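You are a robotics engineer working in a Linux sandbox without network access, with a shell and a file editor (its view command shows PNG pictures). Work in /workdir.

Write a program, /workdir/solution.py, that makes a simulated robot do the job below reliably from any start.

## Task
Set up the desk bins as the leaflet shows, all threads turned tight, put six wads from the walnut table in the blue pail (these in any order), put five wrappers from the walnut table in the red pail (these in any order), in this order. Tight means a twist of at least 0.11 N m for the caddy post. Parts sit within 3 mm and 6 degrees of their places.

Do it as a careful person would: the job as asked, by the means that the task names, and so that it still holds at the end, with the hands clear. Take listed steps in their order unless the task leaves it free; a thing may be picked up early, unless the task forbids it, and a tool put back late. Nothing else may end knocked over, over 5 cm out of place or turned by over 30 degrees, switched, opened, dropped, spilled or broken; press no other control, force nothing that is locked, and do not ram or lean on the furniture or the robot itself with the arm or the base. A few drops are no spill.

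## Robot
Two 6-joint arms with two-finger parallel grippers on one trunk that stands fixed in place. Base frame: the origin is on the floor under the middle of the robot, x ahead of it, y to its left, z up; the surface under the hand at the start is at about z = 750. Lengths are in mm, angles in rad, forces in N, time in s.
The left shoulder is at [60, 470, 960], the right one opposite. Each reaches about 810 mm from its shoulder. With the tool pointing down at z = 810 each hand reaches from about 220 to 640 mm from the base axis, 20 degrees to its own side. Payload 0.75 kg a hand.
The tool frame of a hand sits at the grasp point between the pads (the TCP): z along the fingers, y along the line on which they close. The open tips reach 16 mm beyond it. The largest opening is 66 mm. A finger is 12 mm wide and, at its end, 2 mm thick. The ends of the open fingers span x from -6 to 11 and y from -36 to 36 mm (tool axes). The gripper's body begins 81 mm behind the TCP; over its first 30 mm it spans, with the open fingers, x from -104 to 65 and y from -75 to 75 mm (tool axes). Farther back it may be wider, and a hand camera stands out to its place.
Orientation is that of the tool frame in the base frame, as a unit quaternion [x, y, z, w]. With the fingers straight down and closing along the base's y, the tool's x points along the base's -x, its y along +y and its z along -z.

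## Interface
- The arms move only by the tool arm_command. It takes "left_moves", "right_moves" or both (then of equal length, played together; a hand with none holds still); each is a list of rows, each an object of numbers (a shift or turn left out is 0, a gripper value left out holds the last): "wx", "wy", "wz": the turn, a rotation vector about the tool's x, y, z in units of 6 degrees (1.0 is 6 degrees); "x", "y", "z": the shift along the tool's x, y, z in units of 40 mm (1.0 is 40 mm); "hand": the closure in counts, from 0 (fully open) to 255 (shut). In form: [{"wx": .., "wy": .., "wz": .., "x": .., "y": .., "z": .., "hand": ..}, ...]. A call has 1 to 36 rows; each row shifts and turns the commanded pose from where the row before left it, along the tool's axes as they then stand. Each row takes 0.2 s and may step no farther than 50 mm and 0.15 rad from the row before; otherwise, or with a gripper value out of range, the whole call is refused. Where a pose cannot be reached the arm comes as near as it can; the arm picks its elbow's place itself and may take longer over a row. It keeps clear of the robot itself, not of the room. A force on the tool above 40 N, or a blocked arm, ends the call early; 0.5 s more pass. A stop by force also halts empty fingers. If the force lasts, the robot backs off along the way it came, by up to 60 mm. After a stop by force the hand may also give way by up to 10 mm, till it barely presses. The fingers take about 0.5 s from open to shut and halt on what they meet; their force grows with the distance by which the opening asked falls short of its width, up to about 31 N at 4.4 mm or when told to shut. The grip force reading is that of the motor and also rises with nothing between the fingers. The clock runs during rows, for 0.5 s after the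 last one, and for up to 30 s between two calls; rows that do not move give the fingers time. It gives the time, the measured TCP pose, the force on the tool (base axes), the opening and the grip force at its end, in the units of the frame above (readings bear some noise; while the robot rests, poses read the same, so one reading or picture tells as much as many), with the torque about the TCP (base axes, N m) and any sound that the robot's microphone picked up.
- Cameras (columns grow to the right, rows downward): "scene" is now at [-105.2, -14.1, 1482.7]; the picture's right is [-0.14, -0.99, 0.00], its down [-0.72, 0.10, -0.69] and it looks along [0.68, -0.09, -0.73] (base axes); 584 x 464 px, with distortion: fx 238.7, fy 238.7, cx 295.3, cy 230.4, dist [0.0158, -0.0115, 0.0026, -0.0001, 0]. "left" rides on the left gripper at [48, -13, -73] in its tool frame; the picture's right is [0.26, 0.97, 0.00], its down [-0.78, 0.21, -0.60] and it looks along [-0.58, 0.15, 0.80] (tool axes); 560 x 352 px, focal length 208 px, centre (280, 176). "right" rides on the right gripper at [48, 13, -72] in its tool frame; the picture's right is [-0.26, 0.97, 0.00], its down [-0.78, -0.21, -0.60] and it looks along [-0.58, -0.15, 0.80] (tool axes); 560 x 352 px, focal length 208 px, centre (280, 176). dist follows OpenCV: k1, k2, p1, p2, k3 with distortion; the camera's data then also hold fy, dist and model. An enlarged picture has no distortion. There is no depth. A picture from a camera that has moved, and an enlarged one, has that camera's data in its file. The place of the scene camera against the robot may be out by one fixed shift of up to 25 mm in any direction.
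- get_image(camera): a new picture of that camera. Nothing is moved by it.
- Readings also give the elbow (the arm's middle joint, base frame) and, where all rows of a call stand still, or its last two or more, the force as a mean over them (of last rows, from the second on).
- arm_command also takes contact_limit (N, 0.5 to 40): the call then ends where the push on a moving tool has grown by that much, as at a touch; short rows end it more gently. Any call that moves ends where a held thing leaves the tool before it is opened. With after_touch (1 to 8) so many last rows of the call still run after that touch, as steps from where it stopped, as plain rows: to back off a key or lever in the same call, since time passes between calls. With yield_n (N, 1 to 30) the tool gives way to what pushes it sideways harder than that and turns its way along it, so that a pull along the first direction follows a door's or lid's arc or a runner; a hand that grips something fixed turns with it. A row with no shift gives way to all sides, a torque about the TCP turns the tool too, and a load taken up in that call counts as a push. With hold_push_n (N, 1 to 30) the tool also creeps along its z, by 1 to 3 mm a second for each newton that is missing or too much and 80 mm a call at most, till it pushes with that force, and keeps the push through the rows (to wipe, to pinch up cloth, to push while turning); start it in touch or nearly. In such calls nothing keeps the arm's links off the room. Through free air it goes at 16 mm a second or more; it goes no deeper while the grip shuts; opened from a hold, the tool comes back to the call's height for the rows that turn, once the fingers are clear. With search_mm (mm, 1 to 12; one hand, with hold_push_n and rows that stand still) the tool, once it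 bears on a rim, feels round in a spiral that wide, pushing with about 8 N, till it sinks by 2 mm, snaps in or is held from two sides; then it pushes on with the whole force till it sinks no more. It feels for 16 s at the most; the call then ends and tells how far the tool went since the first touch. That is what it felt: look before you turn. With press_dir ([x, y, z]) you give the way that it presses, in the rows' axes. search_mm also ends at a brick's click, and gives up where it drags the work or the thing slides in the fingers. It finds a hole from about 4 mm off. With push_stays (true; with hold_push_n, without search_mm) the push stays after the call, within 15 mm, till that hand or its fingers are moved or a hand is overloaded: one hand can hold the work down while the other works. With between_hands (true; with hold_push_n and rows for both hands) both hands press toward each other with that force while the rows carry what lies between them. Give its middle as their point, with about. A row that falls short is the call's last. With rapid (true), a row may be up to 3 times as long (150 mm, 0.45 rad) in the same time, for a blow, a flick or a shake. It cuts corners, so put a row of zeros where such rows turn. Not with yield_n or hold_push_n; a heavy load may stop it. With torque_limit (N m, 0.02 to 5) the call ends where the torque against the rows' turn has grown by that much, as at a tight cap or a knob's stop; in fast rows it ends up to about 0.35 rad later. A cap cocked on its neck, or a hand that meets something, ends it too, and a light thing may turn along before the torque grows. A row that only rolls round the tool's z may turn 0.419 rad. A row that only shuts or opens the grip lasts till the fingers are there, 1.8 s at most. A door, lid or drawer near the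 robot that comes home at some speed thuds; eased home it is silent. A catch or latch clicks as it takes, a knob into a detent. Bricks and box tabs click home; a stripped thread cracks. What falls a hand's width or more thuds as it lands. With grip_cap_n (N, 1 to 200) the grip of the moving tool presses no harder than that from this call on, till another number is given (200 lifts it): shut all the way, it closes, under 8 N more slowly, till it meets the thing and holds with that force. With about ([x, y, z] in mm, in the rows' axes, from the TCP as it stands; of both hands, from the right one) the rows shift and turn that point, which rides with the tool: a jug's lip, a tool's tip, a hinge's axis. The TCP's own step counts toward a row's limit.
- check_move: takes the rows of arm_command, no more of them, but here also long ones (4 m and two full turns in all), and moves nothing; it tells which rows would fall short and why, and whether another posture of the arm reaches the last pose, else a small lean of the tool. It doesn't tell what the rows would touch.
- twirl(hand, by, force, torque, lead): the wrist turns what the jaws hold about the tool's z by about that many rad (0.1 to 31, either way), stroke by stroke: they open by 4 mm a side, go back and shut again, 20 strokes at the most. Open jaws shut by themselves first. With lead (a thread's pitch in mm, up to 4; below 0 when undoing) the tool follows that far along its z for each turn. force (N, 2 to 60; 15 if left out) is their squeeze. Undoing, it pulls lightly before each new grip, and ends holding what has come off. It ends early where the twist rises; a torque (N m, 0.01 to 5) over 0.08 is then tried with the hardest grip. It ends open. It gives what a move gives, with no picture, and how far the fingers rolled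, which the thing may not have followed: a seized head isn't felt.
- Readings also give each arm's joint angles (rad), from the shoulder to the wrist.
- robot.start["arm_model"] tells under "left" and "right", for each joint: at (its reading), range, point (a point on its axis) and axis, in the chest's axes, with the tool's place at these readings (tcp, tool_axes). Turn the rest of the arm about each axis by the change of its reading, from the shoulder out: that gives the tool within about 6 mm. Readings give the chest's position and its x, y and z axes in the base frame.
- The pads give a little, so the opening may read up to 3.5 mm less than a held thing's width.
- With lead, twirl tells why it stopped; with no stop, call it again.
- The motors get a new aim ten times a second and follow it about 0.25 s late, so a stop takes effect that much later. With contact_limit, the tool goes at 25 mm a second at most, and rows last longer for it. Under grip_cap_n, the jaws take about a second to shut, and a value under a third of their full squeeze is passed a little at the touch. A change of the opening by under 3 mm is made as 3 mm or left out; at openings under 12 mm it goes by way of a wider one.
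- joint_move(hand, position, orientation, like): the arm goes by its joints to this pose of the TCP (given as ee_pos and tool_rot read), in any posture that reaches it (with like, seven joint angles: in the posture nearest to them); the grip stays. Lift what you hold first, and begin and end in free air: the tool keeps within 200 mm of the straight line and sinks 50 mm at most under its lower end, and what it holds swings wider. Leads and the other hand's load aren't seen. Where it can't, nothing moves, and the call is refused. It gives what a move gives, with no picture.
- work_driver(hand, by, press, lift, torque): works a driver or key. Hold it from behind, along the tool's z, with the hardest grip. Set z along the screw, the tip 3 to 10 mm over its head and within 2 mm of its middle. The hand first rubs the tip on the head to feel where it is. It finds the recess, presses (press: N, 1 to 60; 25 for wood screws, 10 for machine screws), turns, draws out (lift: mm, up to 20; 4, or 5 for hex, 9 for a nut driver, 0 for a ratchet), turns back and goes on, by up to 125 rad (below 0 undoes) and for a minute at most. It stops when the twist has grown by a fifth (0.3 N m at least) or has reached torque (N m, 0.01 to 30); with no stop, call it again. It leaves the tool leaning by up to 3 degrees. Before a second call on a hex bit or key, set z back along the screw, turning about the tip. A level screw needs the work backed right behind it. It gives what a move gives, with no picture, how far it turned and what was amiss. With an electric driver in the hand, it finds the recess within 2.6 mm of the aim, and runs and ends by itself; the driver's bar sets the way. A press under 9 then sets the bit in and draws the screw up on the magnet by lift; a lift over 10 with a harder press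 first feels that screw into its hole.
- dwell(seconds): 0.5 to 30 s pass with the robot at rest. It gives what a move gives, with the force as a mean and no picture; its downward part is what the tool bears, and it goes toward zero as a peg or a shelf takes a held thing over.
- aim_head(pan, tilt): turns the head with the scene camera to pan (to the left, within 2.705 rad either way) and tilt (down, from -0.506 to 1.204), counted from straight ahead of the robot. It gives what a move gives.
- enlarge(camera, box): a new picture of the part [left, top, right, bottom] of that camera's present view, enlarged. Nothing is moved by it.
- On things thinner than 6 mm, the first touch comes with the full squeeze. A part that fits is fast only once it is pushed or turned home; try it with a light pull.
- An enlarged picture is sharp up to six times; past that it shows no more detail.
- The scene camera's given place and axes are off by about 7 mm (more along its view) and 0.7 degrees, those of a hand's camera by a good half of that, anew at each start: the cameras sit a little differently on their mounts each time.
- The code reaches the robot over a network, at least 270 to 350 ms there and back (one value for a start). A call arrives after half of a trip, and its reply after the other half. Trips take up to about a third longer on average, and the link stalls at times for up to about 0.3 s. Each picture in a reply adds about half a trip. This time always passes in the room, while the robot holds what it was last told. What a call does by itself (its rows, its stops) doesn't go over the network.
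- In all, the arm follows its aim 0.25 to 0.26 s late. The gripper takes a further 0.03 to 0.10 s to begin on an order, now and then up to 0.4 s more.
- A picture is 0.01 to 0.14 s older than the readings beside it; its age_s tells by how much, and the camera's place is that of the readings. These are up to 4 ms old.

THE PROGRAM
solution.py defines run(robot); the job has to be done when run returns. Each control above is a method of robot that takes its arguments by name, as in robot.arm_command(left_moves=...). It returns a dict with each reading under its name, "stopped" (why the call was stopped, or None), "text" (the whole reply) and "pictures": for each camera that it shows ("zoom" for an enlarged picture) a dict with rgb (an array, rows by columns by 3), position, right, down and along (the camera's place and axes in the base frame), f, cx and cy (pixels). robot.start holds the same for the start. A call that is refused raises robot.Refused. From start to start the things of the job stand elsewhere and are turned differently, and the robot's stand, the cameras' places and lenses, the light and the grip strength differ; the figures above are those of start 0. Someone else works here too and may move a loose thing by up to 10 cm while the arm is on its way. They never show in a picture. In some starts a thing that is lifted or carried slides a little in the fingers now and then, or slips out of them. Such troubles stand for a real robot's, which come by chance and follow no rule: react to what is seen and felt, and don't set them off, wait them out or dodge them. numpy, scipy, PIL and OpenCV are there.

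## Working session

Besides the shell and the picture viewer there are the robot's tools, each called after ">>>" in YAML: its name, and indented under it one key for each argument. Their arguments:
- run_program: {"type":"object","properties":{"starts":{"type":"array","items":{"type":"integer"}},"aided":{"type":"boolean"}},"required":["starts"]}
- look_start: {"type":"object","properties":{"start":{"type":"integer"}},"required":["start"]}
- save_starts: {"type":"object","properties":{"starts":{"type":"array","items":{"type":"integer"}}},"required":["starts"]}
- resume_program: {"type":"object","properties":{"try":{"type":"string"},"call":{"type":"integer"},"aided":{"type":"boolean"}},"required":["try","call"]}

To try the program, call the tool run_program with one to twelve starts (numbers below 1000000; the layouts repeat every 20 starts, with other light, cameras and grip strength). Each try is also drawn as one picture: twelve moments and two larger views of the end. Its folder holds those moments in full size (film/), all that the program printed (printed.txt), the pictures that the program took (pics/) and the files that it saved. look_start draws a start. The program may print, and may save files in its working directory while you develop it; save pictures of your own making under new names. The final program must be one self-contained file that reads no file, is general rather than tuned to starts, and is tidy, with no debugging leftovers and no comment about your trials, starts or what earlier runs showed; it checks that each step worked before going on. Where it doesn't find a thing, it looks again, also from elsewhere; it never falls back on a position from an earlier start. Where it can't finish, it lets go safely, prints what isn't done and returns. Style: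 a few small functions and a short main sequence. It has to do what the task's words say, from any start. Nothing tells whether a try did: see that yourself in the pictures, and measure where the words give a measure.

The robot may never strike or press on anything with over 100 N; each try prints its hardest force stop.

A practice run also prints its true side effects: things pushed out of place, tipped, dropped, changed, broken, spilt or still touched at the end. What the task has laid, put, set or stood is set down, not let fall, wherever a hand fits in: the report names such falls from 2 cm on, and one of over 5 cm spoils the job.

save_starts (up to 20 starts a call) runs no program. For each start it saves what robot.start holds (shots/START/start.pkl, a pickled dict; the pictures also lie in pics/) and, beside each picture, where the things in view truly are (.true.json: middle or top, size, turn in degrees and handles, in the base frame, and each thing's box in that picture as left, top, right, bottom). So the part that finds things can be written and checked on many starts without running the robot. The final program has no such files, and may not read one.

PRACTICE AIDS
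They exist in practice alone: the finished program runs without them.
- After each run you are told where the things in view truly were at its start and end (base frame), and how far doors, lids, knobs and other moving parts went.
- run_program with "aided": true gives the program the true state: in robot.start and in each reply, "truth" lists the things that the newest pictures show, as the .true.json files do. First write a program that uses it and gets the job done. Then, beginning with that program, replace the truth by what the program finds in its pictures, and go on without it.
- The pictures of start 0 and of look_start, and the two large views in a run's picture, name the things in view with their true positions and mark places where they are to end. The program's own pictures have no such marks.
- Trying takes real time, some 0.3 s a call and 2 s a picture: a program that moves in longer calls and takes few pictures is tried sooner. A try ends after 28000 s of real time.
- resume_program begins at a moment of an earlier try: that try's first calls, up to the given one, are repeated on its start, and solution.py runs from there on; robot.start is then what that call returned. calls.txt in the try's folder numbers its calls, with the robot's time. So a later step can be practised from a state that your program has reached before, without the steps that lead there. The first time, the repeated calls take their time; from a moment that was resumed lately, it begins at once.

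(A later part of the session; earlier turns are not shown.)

```bash
cd /workdir && cat src/20_shapes.py src/30_vision.py
```

```text
# ---------------------------------------------------------------- the parts of the kit

@dataclass(eq=False)
class Piece:
    """A convex piece of one colour, given by its corners.

    A flat piece with a window shows within that window, where no later piece hides it.
    The colour 'lit' stands for a grey top that is lighter than the wall below its edge;
    a 'cover' hides what is behind it, but its own outline is not relied on.
    """
    colour: str
    corners: np.ndarray
    window: np.ndarray = None
    hole: bool = False

    def moved(self, pose):
        return replace(self, corners=apply(pose, self.corners), window=None if self.window is None else apply(pose, self.window))

    def above(self, level):
        return np.maximum(self.corners, [-np.inf, -np.inf, level])


@dataclass(eq=False)
class Part:
    """Its frame lies in the middle of its foot, with z up and -y to its front.

    Tubes (x, y, middle radius, half thickness, bottom, top) are the room that a hand has to leave it.
    The lowest mm of it, up to sunk, may be hidden by what it stands in.
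    """
    name: str
    pieces: list
    tubes: list
    radius: float
    height: float
    sunk: float = 0.0
    yaws: tuple = (0.0,)

    @property
    def colour(self):
        return self.pieces[0].colour

    @property
    def corners(self):
        return np.vstack([piece.corners for piece in self.pieces])

    @property
    def round(self):
        return all(x == y == 0 for x, y, *_ in self.tubes)


WELL_X, WELL_Y, WELL_TOP, SLOT_Y, SLOT_TOP, PLATE = 80.0, 14.0, 30.0, -60.5, 21.7, 8.0


def in_any_colour(part):
    return replace(part, pieces=[replace(piece, colour='any') if piece.window is None else piece for piece in part.pieces])


def with_lit_top(corners):
    return [Piece('grey', corners), Piece('lit', corners[corners[:, 2] == corners[:, 2].max()], window=corners)]


def caddy_pieces():
    pieces = with_lit_top(np.vstack([lathe((14.8, 0), (14.8, PLATE), x=x, y=y) for x in (-135, 135) for y in (-58.8, 58.8)]))
    for x in (-WELL_X, WELL_X):
        pieces += with_lit_top(block((x - 40, x + 40), (SLOT_Y - 7.5, SLOT_Y + 7.5), (PLATE, SLOT_TOP)))
    for colour, x in (('blue', -WELL_X), ('red', WELL_X)):
        pieces += with_lit_top(lathe((56.8, PLATE), (56.8, WELL_TOP), x=x, y=WELL_Y))
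        pieces.append(Piece(colour, circle(30, PLATE + 0.4, x, WELL_Y), window=circle(51, WELL_TOP, x, WELL_Y)))
    return pieces


def caddy_tubes():
    tubes = [(x, y, 0, 42, 0, PLATE) for x in (-112, -56, 0, 56, 112) for y in (-36, 36)] + [(0, WELL_Y, 0, 5, 0, 30)]
    for x in (-WELL_X, WELL_X):
        tubes += [(x, WELL_Y, 54.5, 2.5, 0, 30)] + [(x + along, SLOT_Y, 0, 8, 0, 22) for along in (-33, -16, 0, 16, 33)]
    return tubes


def pail(colour):
    tubes = [(0, 0, 50.5, 2, 0, 45), (0, 0, 53.5, 2, 45, 85), (0, 0, 56.2, 1.8, 85, 120)]
    return Part(f'{colour} pail', [Piece(colour, lathe((46, 0), (49, 2.7), (58, 120)))], tubes, 58, 120)


def ring(colour):
    pieces = [Piece(colour, lathe((62.8, 0), (62.8, 10.3), (61, 15.5))),
              Piece(colour, circle(52.4, 15), window=circle(58, 0), hole=True)]
    return Part(f'{colour} ring', pieces, [(0, 0, 57.7, 5.3, 0, 16)], 63, 16)


def sign(colour):
    return Part(f'{colour} sign', [Piece(colour, block((-34.8, 34.8), (-2, 2), (0, 41.8)))],
                [(x, 0, 0, 2, 0, 42) for x in np.linspace(-33, 33, 9)], 35, 42, 22, tuple(np.arange(-180, 0, 10) * DEG))


def scrap(name):
    """A piece of litter; its x is its long way."""
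    length, width, height = (45, 36, 26) if name == 'wad' else (66, 40, 20)
    tubes = [(x * (length - width) / 2, 0, 0, width / 2, 0, height) for x in (-1, 1)]
    corners = block((-length / 2, length / 2), (-width / 2, width / 2), (0, height))
    return Part(name, [Piece('any', corners)], tubes, length / 2 + 3, height)


CADDY = Part('caddy', caddy_pieces(), caddy_tubes(), 165, 30, PLATE - 0.5)
POST = Part('post', [Piece('grey', lathe((10.9, 0), (10.9, 139))), Piece('grey', lathe((6, 139), (6, 151)))],
            [(0, 0, 0, 11.5, 0, 152)], 12, 152, 50)
KNOB = Part('knob', [Piece('orange', lathe((20, 18), (20, 27), (19, 29.3), (14, 32), (4, 34))),
                     Piece('orange', lathe((14, 0), (14, 18)))], [(0, 0, 0, 14, 0, 18), (0, 0, 0, 20, 18, 34)], 20, 34)
BLUE_PAIL, RED_PAIL = PAILS = pail('blue'), pail('red')
YELLOW_RING, GREEN_RING = RINGS = ring('yellow'), ring('green')
RING_OF = dict(zip(PAILS, RINGS))
BLUE_SIGN, RED_SIGN = SIGNS = sign('blue'), sign('red')
RACK = Part('rack', [Piece('any', block((-52, 52), (-52, 58), (0, 29)))],
            [(x, y, 0, 30, 0, 29) for x in (-24, 24) for y in (-24, 28)], 75, 29)
RACK_FLOOR = 8.0
OWL = ((-5, 52, 13, 11, 1), (-13.3, 74.5, 9, 9.5, 1), (0.8, 74.5, 9, 9.5, 1),  # belly and eyes: degrees from the pail's front,
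       (-13, 75, 4, 4.5, 0.4), (0.2, 75, 4, 4.5, 0.4))  # height, half width, half height, paleness
SEATS = {POST: slide(0, WELL_Y, 16), KNOB: slide(0, WELL_Y, 156),
         BLUE_PAIL: slide(-WELL_X, WELL_Y, PLATE), RED_PAIL: slide(WELL_X, WELL_Y, PLATE),
         YELLOW_RING: slide(-WELL_X, WELL_Y, 116), GREEN_RING: slide(WELL_X, WELL_Y, 116),
         BLUE_SIGN: slide(-WELL_X, SLOT_Y, PLATE), RED_SIGN: slide(WELL_X, SLOT_Y, PLATE)}


def hidden_foot(part):
    """How much of a part's foot may be hidden when it is in its seat."""
    return max(WELL_TOP - SEATS[part][2, 3], 0)


def assembly(mounted):
    """The caddy and the parts on it as one shape; those that have play in their seats only cover it."""
    pieces = [Piece(piece.colour if part in (POST, KNOB) else 'cover', apply(SEATS[part], piece.corners))
              for part in SEATS if part in mounted for piece in part.pieces if not piece.hole]
    return replace(CADDY, pieces=CADDY.pieces + pieces)


# ---------------------------------------------------------------- seeing

HUES = {'red': [(-5, 14, 0.42)], 'orange': [(25, 11, 0.58)], 'yellow': [(54, 16, 0.35), (38, 6, 0.77)],
        'green': [(130, 35, 0.25)], 'blue': [(217, 18, 0.45)]}  # bands: hue, its spread, least saturation
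ON_TABLE = np.array([30, 30, 0.01, 1e-5, 1e-5, 0.3])  # how far a pose may differ from its guess
STANDING = np.array([30, 30, 3, 1e-5, 1e-5, 0.3])
AHEAD = np.array([5, 0.01, 0.01, 1e-5, 1e-5, 1e-5])
FREE = np.array([30, 30, 30, 0.3, 0.3, 0.3])


class View:
    """A picture and the pose of its camera; hidden marks the pixels that show the robot's fingers."""

    def __init__(self, picture, pose):
        self.rgb = cv2.GaussianBlur(picture['rgb'].astype(np.float32), (0, 0), 0.9)
        self.hsv = cv2.cvtColor(self.rgb, cv2.COLOR_RGB2HSV)
        self.f, self.centre, self.pose = picture['f'], np.array([picture['cx'], picture['cy']]) - 0.5, pose
        self.hidden = np.zeros(self.rgb.shape[:2], np.uint8)
        self.masks = {}

    def project(self, points):
        local = (points - self.pose[:3, 3]) @ self.pose[:3, :3]
        return self.centre + self.f * local[..., :2] / np.maximum(local[..., 2:], 5)

    def at_height(self, pixels, z):
        ray = np.insert((np.asarray(pixels) - self.centre) / self.f, 2, 1, axis=-1) @ self.pose[:3, :3].T
        return self.pose[:3, 3] + ray * (z - self.pose[2, 3]) / np.minimum(ray[..., 2:], -0.05)

    def scale(self, points):
        """Pixels to the mm."""
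        return self.f / np.maximum((points - self.pose[:3, 3]) @ self.pose[:3, 2], 5)

    def mask(self, colour):
        if colour not in self.masks:
            hue, saturation, value = cv2.split(self.hsv)
            if colour == 'any':
                mask = value >= 0
            elif colour in ('grey', 'lit'):  # no warmer than the robot's own black
                warmth = (self.rgb[..., 0] - self.rgb[..., 2] - 1) / (value + 0.01)
                mask = (saturation < 0.42) & (warmth < np.clip(np.median(np.r_[warmth[self.hidden > 0], 0]), 0.08, 0.3))
            else:
                mask = (value > 14) & np.any([(abs((hue - middle + 180) % 360 - 180) < spread) & (saturation > least)
                                              for middle, spread, least in HUES[colour]], 0)
            self.masks[colour] = (mask & (self.hidden == 0)).astype(np.uint8)
        return self.masks[colour]

    def cover(self, points, image=None, value=1):
        """Paints the convex hull of the points, as far as it lies before the camera."""
        image = np.zeros_like(self.hidden) if image is None else image
        depth = (points - self.pose[:3, 3]) @ self.pose[:3, 2:3] - 20
        ahead = depth[:, 0] > 0
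        if not ahead.any():
            return image
        cuts = points[ahead] + (points[~ahead, None] - points[ahead]) * depth[ahead] / (depth[ahead] - depth[~ahead, None])
        pixels = self.project(np.vstack([points[ahead], *cuts]))
        return cv2.fillConvexPoly(image, cv2.convexHull((pixels * 16).round().astype(np.int32)), value, shift=4)

    def silhouette(self, part, pose, colour=None, above=0):
        image = np.zeros_like(self.hidden)
        for piece in (piece for piece in part.pieces if piece.colour != 'lit'):
            area = self.cover(apply(pose, piece.above(above)))
            if piece.window is not None:
                area &= self.cover(apply(pose, piece.window))
            image[area > 0] = not piece.hole and colour in (None, piece.colour)
        return image


def sample(image, pixels, outside=0):
    pixels = pixels.astype(np.float32)
    return cv2.remap(image, pixels[..., 0], pixels[..., 1], cv2.INTER_LINEAR, borderValue=outside)


def depth_in(hull, pixels):
    """How far the pixels lie inside a convex polygon."""
    along = unit(np.roll(hull, -1, 0) - hull)
    inward = np.stack([-along[:, 1], along[:, 0]], 1)
    return (pixels @ inward.T - (hull * inward).sum(1)).min(1)


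def hull_of(view, points):
    pixels = view.project(points)
    order = cv2.convexHull(pixels.astype(np.float32), returnPoints=False)[:, 0]
    return order, pixels[order]


def outline(view, part, pose):
    """For each piece: its colour, the points on its visible outline and their outward normals in the picture."""
    hulls = {piece: hull_of(view, apply(pose, piece.corners)) for piece in part.pieces}
    for index, (piece, (order, hull)) in enumerate(hulls.items()):
        steps = np.roll(hull, -1, 0) - hull
        ends = np.cumsum(np.linalg.norm(steps, axis=1))
        places = np.interp(np.linspace(0, ends[-1], int(np.clip(ends[-1] / 5, 24, 160)), endpoint=False),
                           np.r_[0, ends], np.arange(len(ends) + 1))
        side = places.astype(int)
        corners = piece.corners[order]
        points = corners[side] + (np.roll(corners, -1, 0) - corners)[side] * (places - side)[:, None]
        normals = unit(np.stack([steps[side, 1], -steps[side, 0]], 1))
        pixels = view.project(apply(pose, points))
        seen = points[:, 2] >= part.sunk
        if piece.window is None:
            covers = [cover for other, (_, cover) in hulls.items() if other is not piece and other.window is None]
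        else:
            seen &= depth_in(hull_of(view, apply(pose, piece.window))[1], pixels) > 2
            covers = [hull_of(view, apply(pose, other.above(points[0, 2])))[1] for other in part.pieces[index:]
                      if other.window is None and other.corners[:, 2].max() > points[0, 2] + 1]
        for cover in covers:
            seen &= depth_in(cover, pixels) < -1
        if seen.any() and piece.colour != 'cover':
            yield piece.colour, points[seen], normals[seen] * (-1 if piece.hole else 1)


def find_edges(view, colour, pixels, normals, reach):
    """Seeks the edge of a colour along each normal; gives where it is, whether it was found, and whether it is in view."""
    offsets = np.arange(-reach - 3, reach + 3.1, 0.5)
    line = pixels[:, None] + normals[:, None] * offsets[:, None]
    across = 1.5 * np.stack([-normals[:, 1], normals[:, 0]], 1)[:, None]
    rgb = sum(sample(view.rgb, line + k * across) for k in (-1, 0, 1)) / 3
    steps, inside = rgb[:, 5:-7] - rgb[:, 7:-5], sample(view.mask(colour).astype(np.float32), line)
    slope = steps.mean(2) if colour == 'lit' else np.linalg.norm(steps, axis=2)
    apart = 1 if colour == 'lit' else 1 - 0.8 * inside[:, 12:]
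    free = sample((view.hidden == 0).astype(np.float32), line) > 0.99
    free = free[:, :-12] & free[:, 12:] & free[:, 6:-6]
    offsets = offsets[6:-6]
    score = slope * inside[:, :-12] * apart * free * np.exp(-0.5 * (offsets / reach) ** 2)
    score = score[:, 1:-1] * (slope[:, 1:-1] >= np.maximum(slope[:, :-2], slope[:, 2:]))
    best, rows = score.argmax(1) + 1, np.arange(len(pixels))
    before, peak, after = (slope[rows, best + k] for k in (-1, 0, 1))
    offset = offsets[best] + 0.25 * (before - after) / np.minimum(before - 2 * peak + after, -1e-6)
    return pixels + normals * offset[:, None], score.max(1) > 0.5, free[:, len(offsets) // 2]


def fit(sights, guess, spread, reaches=(7, 4, 2, 1.2), edges=outline):
    """Draws the outline of a shape onto the edges in the pictures; sights are pairs of a view and the shape.

    Gives the pose and the share of the visible outline that lies on an edge.
    """
    pose, share = guess, 0.0
    if getattr(sights[0][1], 'round', False):
        spread = np.r_[spread[:5], 1e-5]
    for reach in reaches:
        matches, in_view = [], 0
        for view, shape in sights:
            for colour, points, normals in edges(view, shape, pose):
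                placed = apply(pose, points)
                span = float(np.clip(reach * np.median(view.scale(placed)), 2, 40))
                targets, found, free = find_edges(view, colour, view.project(placed), normals, span)
                matches.append((view, points[found], normals[found], targets[found], span))
                in_view += free.sum()
        for _ in range(4):
            normal, gradient, close = np.diag(spread ** -2.0), change_between(pose, guess) / spread ** 2, 0
            for view, points, normals, targets, span in matches:
                placed = apply(pose, points)
                pixels, scale = view.project(placed), view.scale(placed)
                miss = ((targets - pixels) * normals).sum(1)
                outward = -((pixels - view.centre) * normals).sum(1) / view.f
                pull = np.column_stack([normals, outward]) @ view.pose[:3, :3].T * scale[:, None]
                rows = np.hstack([pull, np.cross(placed - pose[:3, 3], pull)])
                weight = 0.3 / (1 + (miss / max(0.7, span / 4)) ** 2)
                normal += rows.T @ (rows * weight[:, None])
                gradient += rows.T @ (weight * miss)
                close += (abs(miss) < np.maximum(1.2, 0.7 * scale)).sum()
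            pose = nudged(pose, np.linalg.solve(normal, gradient))
            share = close / max(in_view, 30)
    return pose, share


def best_shift(view, part, pose, slack):
    """Slides the part's silhouette over the mask of its colour; gives the best score and the pose there."""
    middle = apply(pose, [0, 0, part.height / 2])
    margin = int(np.clip(5 * view.scale(middle), 2, 12))
    shape, whole = view.silhouette(part, pose, part.colour, part.sunk), view.silhouette(part, pose, part.colour)
    around = cv2.dilate(shape, np.ones((2 * margin + 1,) * 2, np.uint8))
    if shape.sum() < 20:
        return -1.0, pose
    x, y, width, height = cv2.boundingRect(around)
    around &= 1 - whole
    template = (shape / shape.sum() - 0.7 * around / max(around.sum(), 1))[y:y + height, x:x + width]
    pad = int(slack * view.scale(middle)) + 1
    mask = np.pad(view.mask(part.colour), pad)[y:y + height + 2 * pad, x:x + width + 2 * pad]
    scores = cv2.matchTemplate(mask.astype(np.float32), template.astype(np.float32), cv2.TM_CCORR)
    _, score, _, peak = cv2.minMaxLoc(scores)
    moved = view.at_height(view.project(middle) + np.array(peak) - pad, middle[2])
    return score, slide(*(moved - middle)) @ pose


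def blobs(view, mask, z, least_area):
    """The middles, at height z, of the mask's patches that are at least so large (mm^2)."""
    _, _, stats, middles = cv2.connectedComponentsWithStats(mask)
    points = view.at_height(middles[1:], z)
    return points[stats[1:, cv2.CC_STAT_AREA] > least_area * view.scale(points) ** 2]


def search(view, part, guesses, slack):
    """The best match of a part near any of the guessed poses, and its score."""
    score, pose = max((best_shift(view, part, guess, slack) for guess in guesses), key=lambda found: found[0], default=(-1, None))
    return (score, pose) if pose is None else best_shift(view, part, pose, 15)


def match(view, part, guess):
    """The pose of a part that is at the guess or near it; else None."""
    pose, share = fit([(view, part)], guess, ON_TABLE)
    if share < 0.6:
        fits = [fit([(view, part)], start, STANDING) for start in (guess, search(view, part, [guess], 35)[1])]
        pose, share = max(fits, key=lambda found: found[1])
    return pose if share > 0.5 else None


def find_owl(view, pose):
    """The pose of a pail with the yaw that its owl shows; None where the owl does not face the camera."""
    facing = on_table(*pose[:2, 3], np.arctan2(*(view.pose - pose)[1::-1, 3]) + np.pi / 2, pose[2, 3] - TABLE)
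    degrees, z = np.meshgrid(np.arange(-75, 75.1, 0.5), np.arange(31, 97.0))
    wall = (48.8 + 0.077 * z)[..., None] * np.stack([np.sin(degrees * DEG), -np.cos(degrees * DEG), 0 * z], -1)
    rgb = sample(view.rgb, view.project(apply(facing, wall + z[..., None] * [0, 0, 1])))
    pattern = np.zeros(z.shape, np.float32)
    for middle, height, half_width, half_height, pale in OWL:
        pattern[np.hypot((degrees - middle) / half_width, (z - height) / half_height) < 1] = pale
    pattern = cv2.GaussianBlur(pattern, (0, 0), 1.5)[5:-5, abs(degrees[0] + 5) < 18.1]
    scores = cv2.matchTemplate(rgb[..., :2].min(2), pattern, cv2.TM_CCOEFF_NORMED).max(0)
    return facing @ spin(Z, (degrees[0, scores.argmax()] + 23) * DEG) if scores.max() > 0.6 else None


def stitch(tiles):
    """One picture from enlarged pictures that share a camera."""
    f = tiles[0]['f']
    corners = np.array([(np.array(corner) - [tile['cx'], tile['cy']]) * f / tile['f']
                        for tile in tiles for corner in ((0, 0), tile['rgb'].shape[1::-1])])
    cx, cy = -corners.min(0)
    rgb = np.zeros((*np.ptp(corners, axis=0).astype(int)[::-1], 3), np.uint8)
    for tile in tiles:
        k = f / tile['f']
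        warp = np.array([[k, 0, cx - 0.5 - k * (tile['cx'] - 0.5)], [0, k, cy - 0.5 - k * (tile['cy'] - 0.5)]])
        cv2.warpAffine(tile['rgb'], warp, rgb.shape[1::-1], rgb, borderMode=cv2.BORDER_TRANSPARENT)
    return dict(tiles[0], rgb=rgb, cx=cx, cy=cy)


def disc(diameter):
    return cv2.getStructuringElement(cv2.MORPH_ELLIPSE, (int(diameter) | 1,) * 2)


class TableMap:
    """A view redrawn as from straight above, at the height of the litter, without the parts that are known."""

    def __init__(self, view, xs, ys, known, whole_table=False):
        self.eye, self.cell = view.pose[:3, 3], 1.5 if whole_table else 0.5
        grid = np.meshgrid(np.arange(*xs, self.cell), np.arange(*ys, self.cell), [TABLE + 12], indexing='ij')
        self.points = np.stack(grid, -1)[:, :, 0]
        pixels = view.project(self.points)
        blur = 0.4 * self.cell * view.scale(self.points.mean((0, 1)))
        rgb = cv2.GaussianBlur(view.rgb, (0, 0), blur) if blur > 0.8 else view.rgb
        colour = np.log((8 if whole_table else 30) + sample(rgb, pixels))
        covered = view.hidden | (view.hsv[..., 2] < 0.5)
        for part, pose in known.items():
            covered |= view.silhouette(part, pose)
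        self.open = 1 - cv2.dilate(sample(covered, pixels, 1), self.disc(13 if whole_table else 7))
        if whole_table:
            self.sides = self.find_sides(colour)
            self.open &= (self.points[..., 1] > self.sides[0]) & (self.points[..., 1] < self.sides[1])
        self.light = colour.mean(2)
        grain = abs(self.light - cv2.GaussianBlur(self.light, (0, 0), 2.5))
        self.rough = (cv2.GaussianBlur(grain, (0, 0), 2) > (0.04 if whole_table else 0.025)) & self.open
        self.yellow = sample(view.mask('yellow'), pixels)
        self.bare = self.open & (1 - cv2.morphologyEx(self.rough, cv2.MORPH_OPEN, self.disc(10)))

    def disc(self, diameter):
        return disc(diameter / self.cell)

    def find_sides(self, colour):
        """The y of the table's right and left edge."""
        steps = np.linalg.norm(np.roll(colour, 4, 1) - np.roll(colour, -4, 1), axis=2)
        edges = self.points[0, np.ma.median(np.ma.array(steps, mask=self.open == 0), axis=0).filled(1) > 0.13, 1]
        return max(edges[edges < -430], default=TABLE_Y[0]), min(edges[edges > 430], default=TABLE_Y[1])

    def leaflet(self):
        """Points on the largest patterned thing at the back of the table, without what lies before its straight foot."""
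        behind = (self.points[..., 0] > 640) & (abs(self.points[..., 1]) < 470)
        _, labels, stats, _ = cv2.connectedComponentsWithStats(self.rough & behind)
        cells = labels == 1 + np.argmax(np.r_[stats[1:, cv2.CC_STAT_AREA], 0])
        if cells.sum() < 2500:
            return np.empty((0, 2))
        points, foot = self.points[cells][:, :2], self.points[cells & (cells.cumsum(0) == 1)][:, :2]
        normals = spin(Z, np.arange(-30, 30, 0.5) * DEG)[:, :2, X]
        levels = normals @ foot.T
        support = (abs(levels[:, :, None] - levels[:, None]) < 2).sum(2)
        best = np.unravel_index(support.argmax(), support.shape)
        return points[points @ normals[best[0]] > levels[best] - 2]

    def litter(self, leaflet):
        """The kind and pose of each crumpled thing outside the leaflet's outline."""
        outside = depth_in(leaflet, self.points[..., :2].reshape(-1, 2)).reshape(self.open.shape) < -2
        solid = cv2.morphologyEx((self.rough | self.yellow & self.open) & outside, cv2.MORPH_CLOSE, self.disc(8))
        count, labels = cv2.connectedComponents(cv2.morphologyEx(solid, cv2.MORPH_OPEN, self.disc(19)))
        for label in range(1, count):
            patch = labels == label
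            around = self.light[(cv2.dilate(patch.astype(np.uint8), self.disc(22)) > patch) & (self.open > 0)]
            for cells in self.split(np.argwhere(patch)):
                points, yellow, light = (layer[tuple(cells.T)] for layer in (self.points, self.yellow, self.light))
                middle = points.mean(0)
                smear = 5 * (middle - self.eye)[:2] / (middle - self.eye)[2]
                sizes, axes = np.linalg.eigh(np.cov(points[:, :2].T) - np.outer(smear, smear))
                pale = len(around) and np.percentile(light, 85) > np.median(around) + 0.05
                if len(cells) * self.cell ** 2 > 600 and sizes[1] < 28 ** 2 and (pale or yellow.mean() > 0.22):
                    yield 'wrapper' if yellow.mean() > 0.22 else 'wad', on_table(*middle[:2], np.arctan2(axes[1, 1], axes[0, 1]))

    def split(self, cells):
        """Parts a patch that is too large or too long for one thing; the yellow wrappers are the larger things."""
        cell = self.cell / (1.15 if self.yellow[tuple(cells.T)].mean() > 0.4 else 1)
        width, length = np.sqrt(abs(np.linalg.eigvalsh(np.cov(cells.T)))) * cell
        count = max(int(len(cells) * cell ** 2 / 2400 + 0.4), 1 + (width > 8 and 24 < length < 40))
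        if not 2 <= count <= 4:
            return [cells]
        labels = cv2.kmeans(cells.astype(np.float32), count, None, (cv2.TERM_CRITERIA_MAX_ITER, 20, 0), 3, cv2.KMEANS_PP_CENTERS)[1]
        return [cells[labels[:, 0] == k] for k in range(count)]

    def bare_spots(self, radius):
        """Places with nothing but table for that far round."""
        room = cv2.distanceTransform(np.pad(self.bare.astype(np.uint8), 1), cv2.DIST_L2, 5)[1:-1, 1:-1] * self.cell
        return self.points[::14, ::14][room[::14, ::14] > radius][:, :2]
```

View /tmp/m.png

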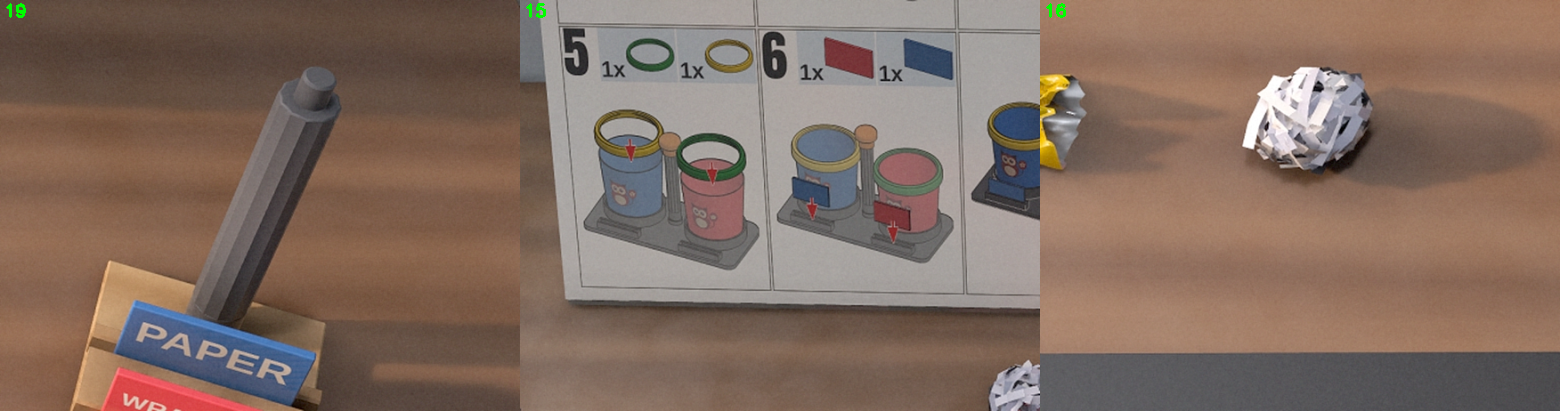

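```bash
cd /workdir && W=200 dev/tr.sh 097_start197 680 915 | grep -v "fit post" | grep -v "arm_c\|settle\|trim\|weigh" | cut -c1-170 | head -120; cat src/85_litter.py
```

```text
[683] = examine right wad -> True 0.0s
[691] > put_in_pail right blue pail
[691] > way_into right blue pail 36.20
[691] = way_into right blue pail 36.20 -> (a(18, 6),<[369.4 90.4 882. ] y76.9 t19.0>,.) 0.5s
[694] ! put_in_pail the wad has slipped out of the fingers
[694] ## trouble bin_piece wad blue pail : the wad has slipped out of the fingers
[694] checkpoint trouble 694
[694] > recover
[700] fit caddy <[354.5 10.7 750. ] y-90.8 t0.0> d [ 0.2 0.1 0. -0. -0. 0. ] share 0.60
[700] > close_in left wad . <[ 0. 0. 18.9] y0.0 t10.0>
[703] = examine left wad -> True 0.1s
[710] > put_in_pail left blue pail
[710] > way_into left blue pail 37.50
[710] = way_into left blue pail 37.50 -> (a(18, 6),<[369.5 90.6 882. ] y129.2 t0.0>,.) 0.5s
[713] fit caddy <[354.2 10.6 750. ] y-90.8 t0.0> d [-0.2 -0.1 0. -0. 0. -0.1] share 0.81
[717] checkpoint put wad 4 in the blue pail 717
[717] STEP put wad 5 in the blue pail
[717] > close_in right wad . <[ 0. 0. 18.5] y-60.0 t0.0>
[722] = examine right wad -> True 0.0s
[731] > put_in_pail right blue pail
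[731] > way_into right blue pail 47.40
[731] = way_into right blue pail 47.40 -> (a(18, 6),<[369.4 90.4 882. ] y76.9 t19.0>,.) 0.6s
[734] checkpoint put wad 5 in the blue pail 734
[734] STEP put wad 6 in the blue pail
[734] > close_in right wad . <[ 0. 0. 18.5] y0.0 t0.0>
[737] = examine right wad -> False 0.0s
[737] > close_in right wad . <[ 0. 0. 18.5] y-15.0 t0.0>
[739] = examine right wad -> True 0.1s
[746] > put_in_pail right blue pail
[746] > way_into right blue pail 31.80
[746] = way_into right blue pail 31.80 -> (a(18, 6),<[369.4 90.4 882. ] y76.9 t19.0>,.) 0.6s
[749] fit caddy <[354.1 10.6 750. ] y-90.9 t0.0> d [-0.2 0. 0. -0. -0. -0.1] share 0.78
[753] checkpoint put wad 6 in the blue pail 753
[753] STEP check for stray wads
[753] > seek wad blue pail a(1, 4, 4)
[759] fit caddy <[354.4 10.7 750. ] y-90.8 t0.0> d [ 0.4 0.1 0. -0. 0. 0.1] share 0.60
[759] > close_in right wad . <[ 0. 0. 19.6] y180.0 t10.0>
[761] = examine right wad -> True 0.1s
[768] = seek wad blue pail a(1, 4, 4) -> True 1.0s
[768] > put_in_pail right blue pail
[768] > way_into right blue pail 34.30
[768] = way_into right blue pail 34.30 -> (a(18, 6),<[369.5 90.5 882. ] y76.9 t19.0>,.) 0.6s
[772] fit caddy <[354.1 10.7 750. ] y-90.9 t0.0> d [-0.4 -0. 0. -0. -0. -0.1] share 0.79
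[776] > seek wad blue pail a(1, 4, 4)
[782] fit caddy <[354.4 10.7 750. ] y-90.8 t0.0> d [ 0.3 0. 0. -0. 0. 0.1] share 0.61
[782] > look_down_on <[520. 0. 750.] y0.0 t0.0>
[784] > rake_free wad
[788] = examine right wad -> True 0.0s
[788] = rake_free wad -> False 10.6s
[788] = seek wad blue pail a(1, 4, 4) -> False 11.8s
[788] checkpoint check for stray wads 788
[788] STEP put wrapper 1 in the red pail
[788] > close_in left wrapper . <[ 0. 0. 18.5] y180.0 t0.0>
[792] = examine left wrapper -> True 0.0s
[799] > put_in_pail left red pail
[799] > way_into left red pail 48.10
[799] = way_into left red pail 48.10 -> (a(18, 6),<[367.4 -69.5 882. ] y-75.9 t16.0>,.) 0.6s
[802] fit caddy <[354.1 10.7 750. ] y-90.8 t0.0> d [-0.3 -0. 0. -0. -0. -0.1] share 0.83
[806] checkpoint put wrapper 1 in the red pail 806
[806] STEP put wrapper 2 in the red pail
[806] > close_in left wrapper . <[ 5. 0. 18.5] y20.0 t0.0>
[808] = examine left wrapper -> True 0.0s
[815] > put_in_pail left red pail
[815] > way_into left red pail 45.80
[815] = way_into left red pail 45.80 -> (a(18, 6),<[367. -69.5 882. ] y-75.9 t16.0>,.) 0.6s
[818] fit caddy <[354.1 10.7 750. ] y-90.9 t0.0> d [-0. 0. 0. -0. -0. -0.] share 0.81
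[822] checkpoint put wrapper 2 in the red pail 822
[822] STEP put wrapper 3 in the red pail
[822] > close_in left wrapper . <[ 0. 0. 18.5] y180.0 t0.0>
[825] = examine left wrapper -> True 0.1s
[831] > put_in_pail left red pail
[831] > way_into left red pail 49.00
[831] = way_into left red pail 49.00 -> (a(18, 6),<[366.9 -69.5 882. ] y-75.9 t16.0>,.) 0.7s
[835] fit caddy <[354.1 10.7 750. ] y-90.9 t0.0> d [ 0. -0. 0. -0. -0. -0.] share 0.82
[839] checkpoint put wrapper 3 in the red pail 839
[839] STEP put wrapper 4 in the red pail
[839] > close_in left wrapper . <[ 0. 0. 18.5] y180.0 t0.0>
[841] = examine left wrapper -> True 0.0s
[847] > put_in_pail left red pail
[847] > way_into left red pail 43.30
[847] = way_into left red pail 43.30 -> (a(18, 6),<[366.9 -69.5 882. ] y-75.9 t16.0>,.) 0.6s
[850] fit caddy <[354.1 10.7 750. ] y-90.8 t0.0> d [ 0. -0. 0. -0. -0. 0.] share 0.85
[854] checkpoint put wrapper 4 in the red pail 854
[854] STEP put wrapper 5 in the red pail
[854] > rake_free wrapper
[856] = examine left wrapper -> True 0.1s
[856] > rake left a(6, 4, 4)
[870] fit caddy <[354.4 10.7 750. ] y-90.8 t0.0> d [ 0.3 0. 0. -0. 0. 0.1] share 0.61
[870] = rake_free wrapper -> True 1.0s
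[870] > close_in left wrapper . <[ 0. 0. 18.5] y180.0 t0.0>
[872] = examine left wrapper -> True 0.0s
[880] > put_in_pail left red pail
[880] > way_into left red pail 46.80
[880] = way_into left red pail 46.80 -> (a(18, 6),<[367.4 -69.5 882. ] y-75.9 t16.0>,.) 0.6s
[883] fit caddy <[354.1 10.6 750. ] y-90.8 t0.0> d [-0.3 -0.1 0. -0. -0. -0.1] share 0.87
[887] checkpoint put wrapper 5 in the red pail 887
[887] STEP check for stray wrappers
[887] > seek wrapper red pail a(1, 4, 4)
[893] fit caddy <[354.5 10.7 750. ] y-90.8 t0.0> d [ 0.3 0.1 0. -0. 0. 0.1] share 0.60
[893] > look_down_on <[520. 0. 750.] y0.0 t0.0>
[895] = seek wrapper red pail a(1, 4, 4) -> False 0.9s
[895] checkpoint check for stray wrappers 895
[895] STEP check the owls a last time
[897] > sight_owl blue pail
[898] fit blue pail <[373.1 90.9 758. ] y-90.8 t0.0> d [ 3.5 0.4 0. 0. 0. -0. ] share 0.95
[898] = sight_owl blue pail -> True 0.0s
[898] > sight_owl red pail
[899] fit red pail <[367.7 -71.4 758. ] y-90.8 t0.0> d [ 0.4 -1.9 -0. 0. 0. -0. ] share 0.98
[899] = sight_owl red pail -> True 0.0s
[899] > lead_to red pail . <[367.7 -71.4 758. ] y-90.8 t0.0>
[899] > close_in right red pail . <[ 26.1 -49.8 113. ] y30.0 t4.4>
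[901] fit red pail <[366.6 -71.4 758. ] y-95.6 t0.0> d [-1.2 0. 0. -0. -0. 0. ] share 0.91
[901] = examine right red pail -> True 0.0s
[909] = lead_to red pail . <[367.7 -71.4 758. ] y-90.8 t0.0> -> True 0.3s
[911] > sight_owl red pail
[912] fit red pail <[370. -67.9 758. ] y-90.8 t0.0> d [ 2.3 3.5 -0. 0. 0. -0. ] share 0.97
[912] = sight_owl red pail -> True 0.0s
[912] checkpoint check the owls a last time 912
[913] ## DONE
# ---------------------------------------------------------------- the litter

DEPTHS = np.arange(-45, 46, 5)
SWING = np.outer(np.linspace(25, 0, 18) * DEG, [1, 0, 0, 0, 0, 0])


def way_into(bench, arm, pail, opening):
    """Joint angles that bring the load over the pail, the tool's pose in its mouth, and how deep it can go with this opening.

    The arm swings in from behind the bins and low over the rim, so that the load passes over no other pail.
    """
    mouth, room = seat(bench, pail) @ slide(z=124), bench.room()
    lean, roll = block(np.array([0, 8, 13, 16, 19, 22, 28, 36]) * DEG, ALL_ROUND).T
    tools = slide(*mouth[:3, 3]) @ spin(Z, arm.bearing(mouth)) @ DOWN @ spin(Y, -lean) @ spin(Z, roll)
    angles = arm.angles_for(tools[:, None] @ slide(z=DEPTHS))
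    gaps = room.clearance(arm, angles, opening, load_points(arm), 8).reshape(len(tools), -1)
    steps = ((leeway(angles) > 0.05) & (gaps > 6)).cumprod(1).sum(1)
    swings = arm.angles_for(clear_of_knob(bench, mouth) @ inverse(mouth) @ tools @ slide(z=DEPTHS[0]))[:, None] + arm.sign * SWING
    spare = room.clearance(arm, swings, arm.opening, load_points(arm), 16).reshape(len(tools), -1).min(1)
    clear = (spare > 7) & (leeway(swings).min(1) > 0.02)
    best = np.argmax(np.where(steps > 6, steps + 0.6 * spare * clear - 0.5 * abs(angles[:, 0, 5] - arm.angles[5]), -99))
    if steps[best] <= 6:
        raise Trouble(f'the {arm.side} hand does not reach into the {pail.name}')
    return swings[best] if clear[best] else angles[best, :1], tools[best], DEPTHS[steps[best] - 1]


def put_in_pail(bench, arm, pail):
    """Lowers the load into the pail as far as the fingers have room, and lets go."""
    opening = min(arm.opening + 10, 66)
    way, mouth, depth = way_into(bench, arm, pail, opening)
    park(bench)
    try:
        travel(bench, arm, *way)
        mouth = check_caddy(bench, arm) @ mouth
        arm.go(mouth @ slide(z=depth), 10)
    except Trouble:
        if arm.load or distance(arm.pose, mouth) > 60:
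            raise
        return  # what slips out over the pail falls into it
    arm.grip(opening)
    arm.load = None
    arm.go(mouth @ slide(z=-35))
    arm.grip(66)


def take_nearest(bench, name, grips, arms):
    """Goes for the nearest piece of this kind that the first arm can take, or else the second; gives False if there is none."""
    for arm in arms:
        for piece in sorted(bench.litter(name), key=lambda piece: distance(bench.poses[piece], arm.shoulder)):
            choice = choose(bench, piece, grips, [arm])
            if choice:
                take(bench, arm, piece, grips, choice[1])
                return True
    return False


def tackle(bench, name, pail):
    """Takes a known piece of this kind, or rakes one to where it can be taken; gives False if there is none."""
    arms = bench.arms if pail is BLUE_PAIL else bench.arms[::-1]
    return (take_nearest(bench, name, GRIPS[name], arms)
            or bench.failures % 3 < 2 and any(rake_free(bench, piece) for piece in bench.litter(name))
            or take_nearest(bench, name, ASLANT, arms))


def seek(bench, name, pail, lookouts):
    """Looks for a piece to tackle: with the scene camera, and then with the hands' cameras from the lookouts."""
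    look_round(bench)
    for lookout in lookouts:
        if tackle(bench, name, pail):
            return True
        look_down_on(bench, lookout)
    return tackle(bench, name, pail)


def loaded_arm(bench):
    return next((arm for arm in bench.arms if arm.load), None)


def bin_piece(bench, name, pail):
    for _ in range(8):
        if loaded_arm(bench):
            return put_in_pail(bench, loaded_arm(bench), pail)
        if not (tackle(bench, name, pail) or seek(bench, name, pail, LOOKOUTS)):
            bench.decoys.clear()
            raise Trouble(f'no further {name} is to be had')
    raise Trouble(f'the {name} could not be taken')


def bin_strays(bench, name, pail):
    """Looks the table over, also behind the bins, for pieces of this kind that have not stayed in the pail."""
    for _ in range(8):
        if loaded_arm(bench):
            put_in_pail(bench, loaded_arm(bench), pail)
        elif not seek(bench, name, pail, LOOKOUTS[:1]):
            return
    raise Trouble(f'a {name} is still on the table')
```

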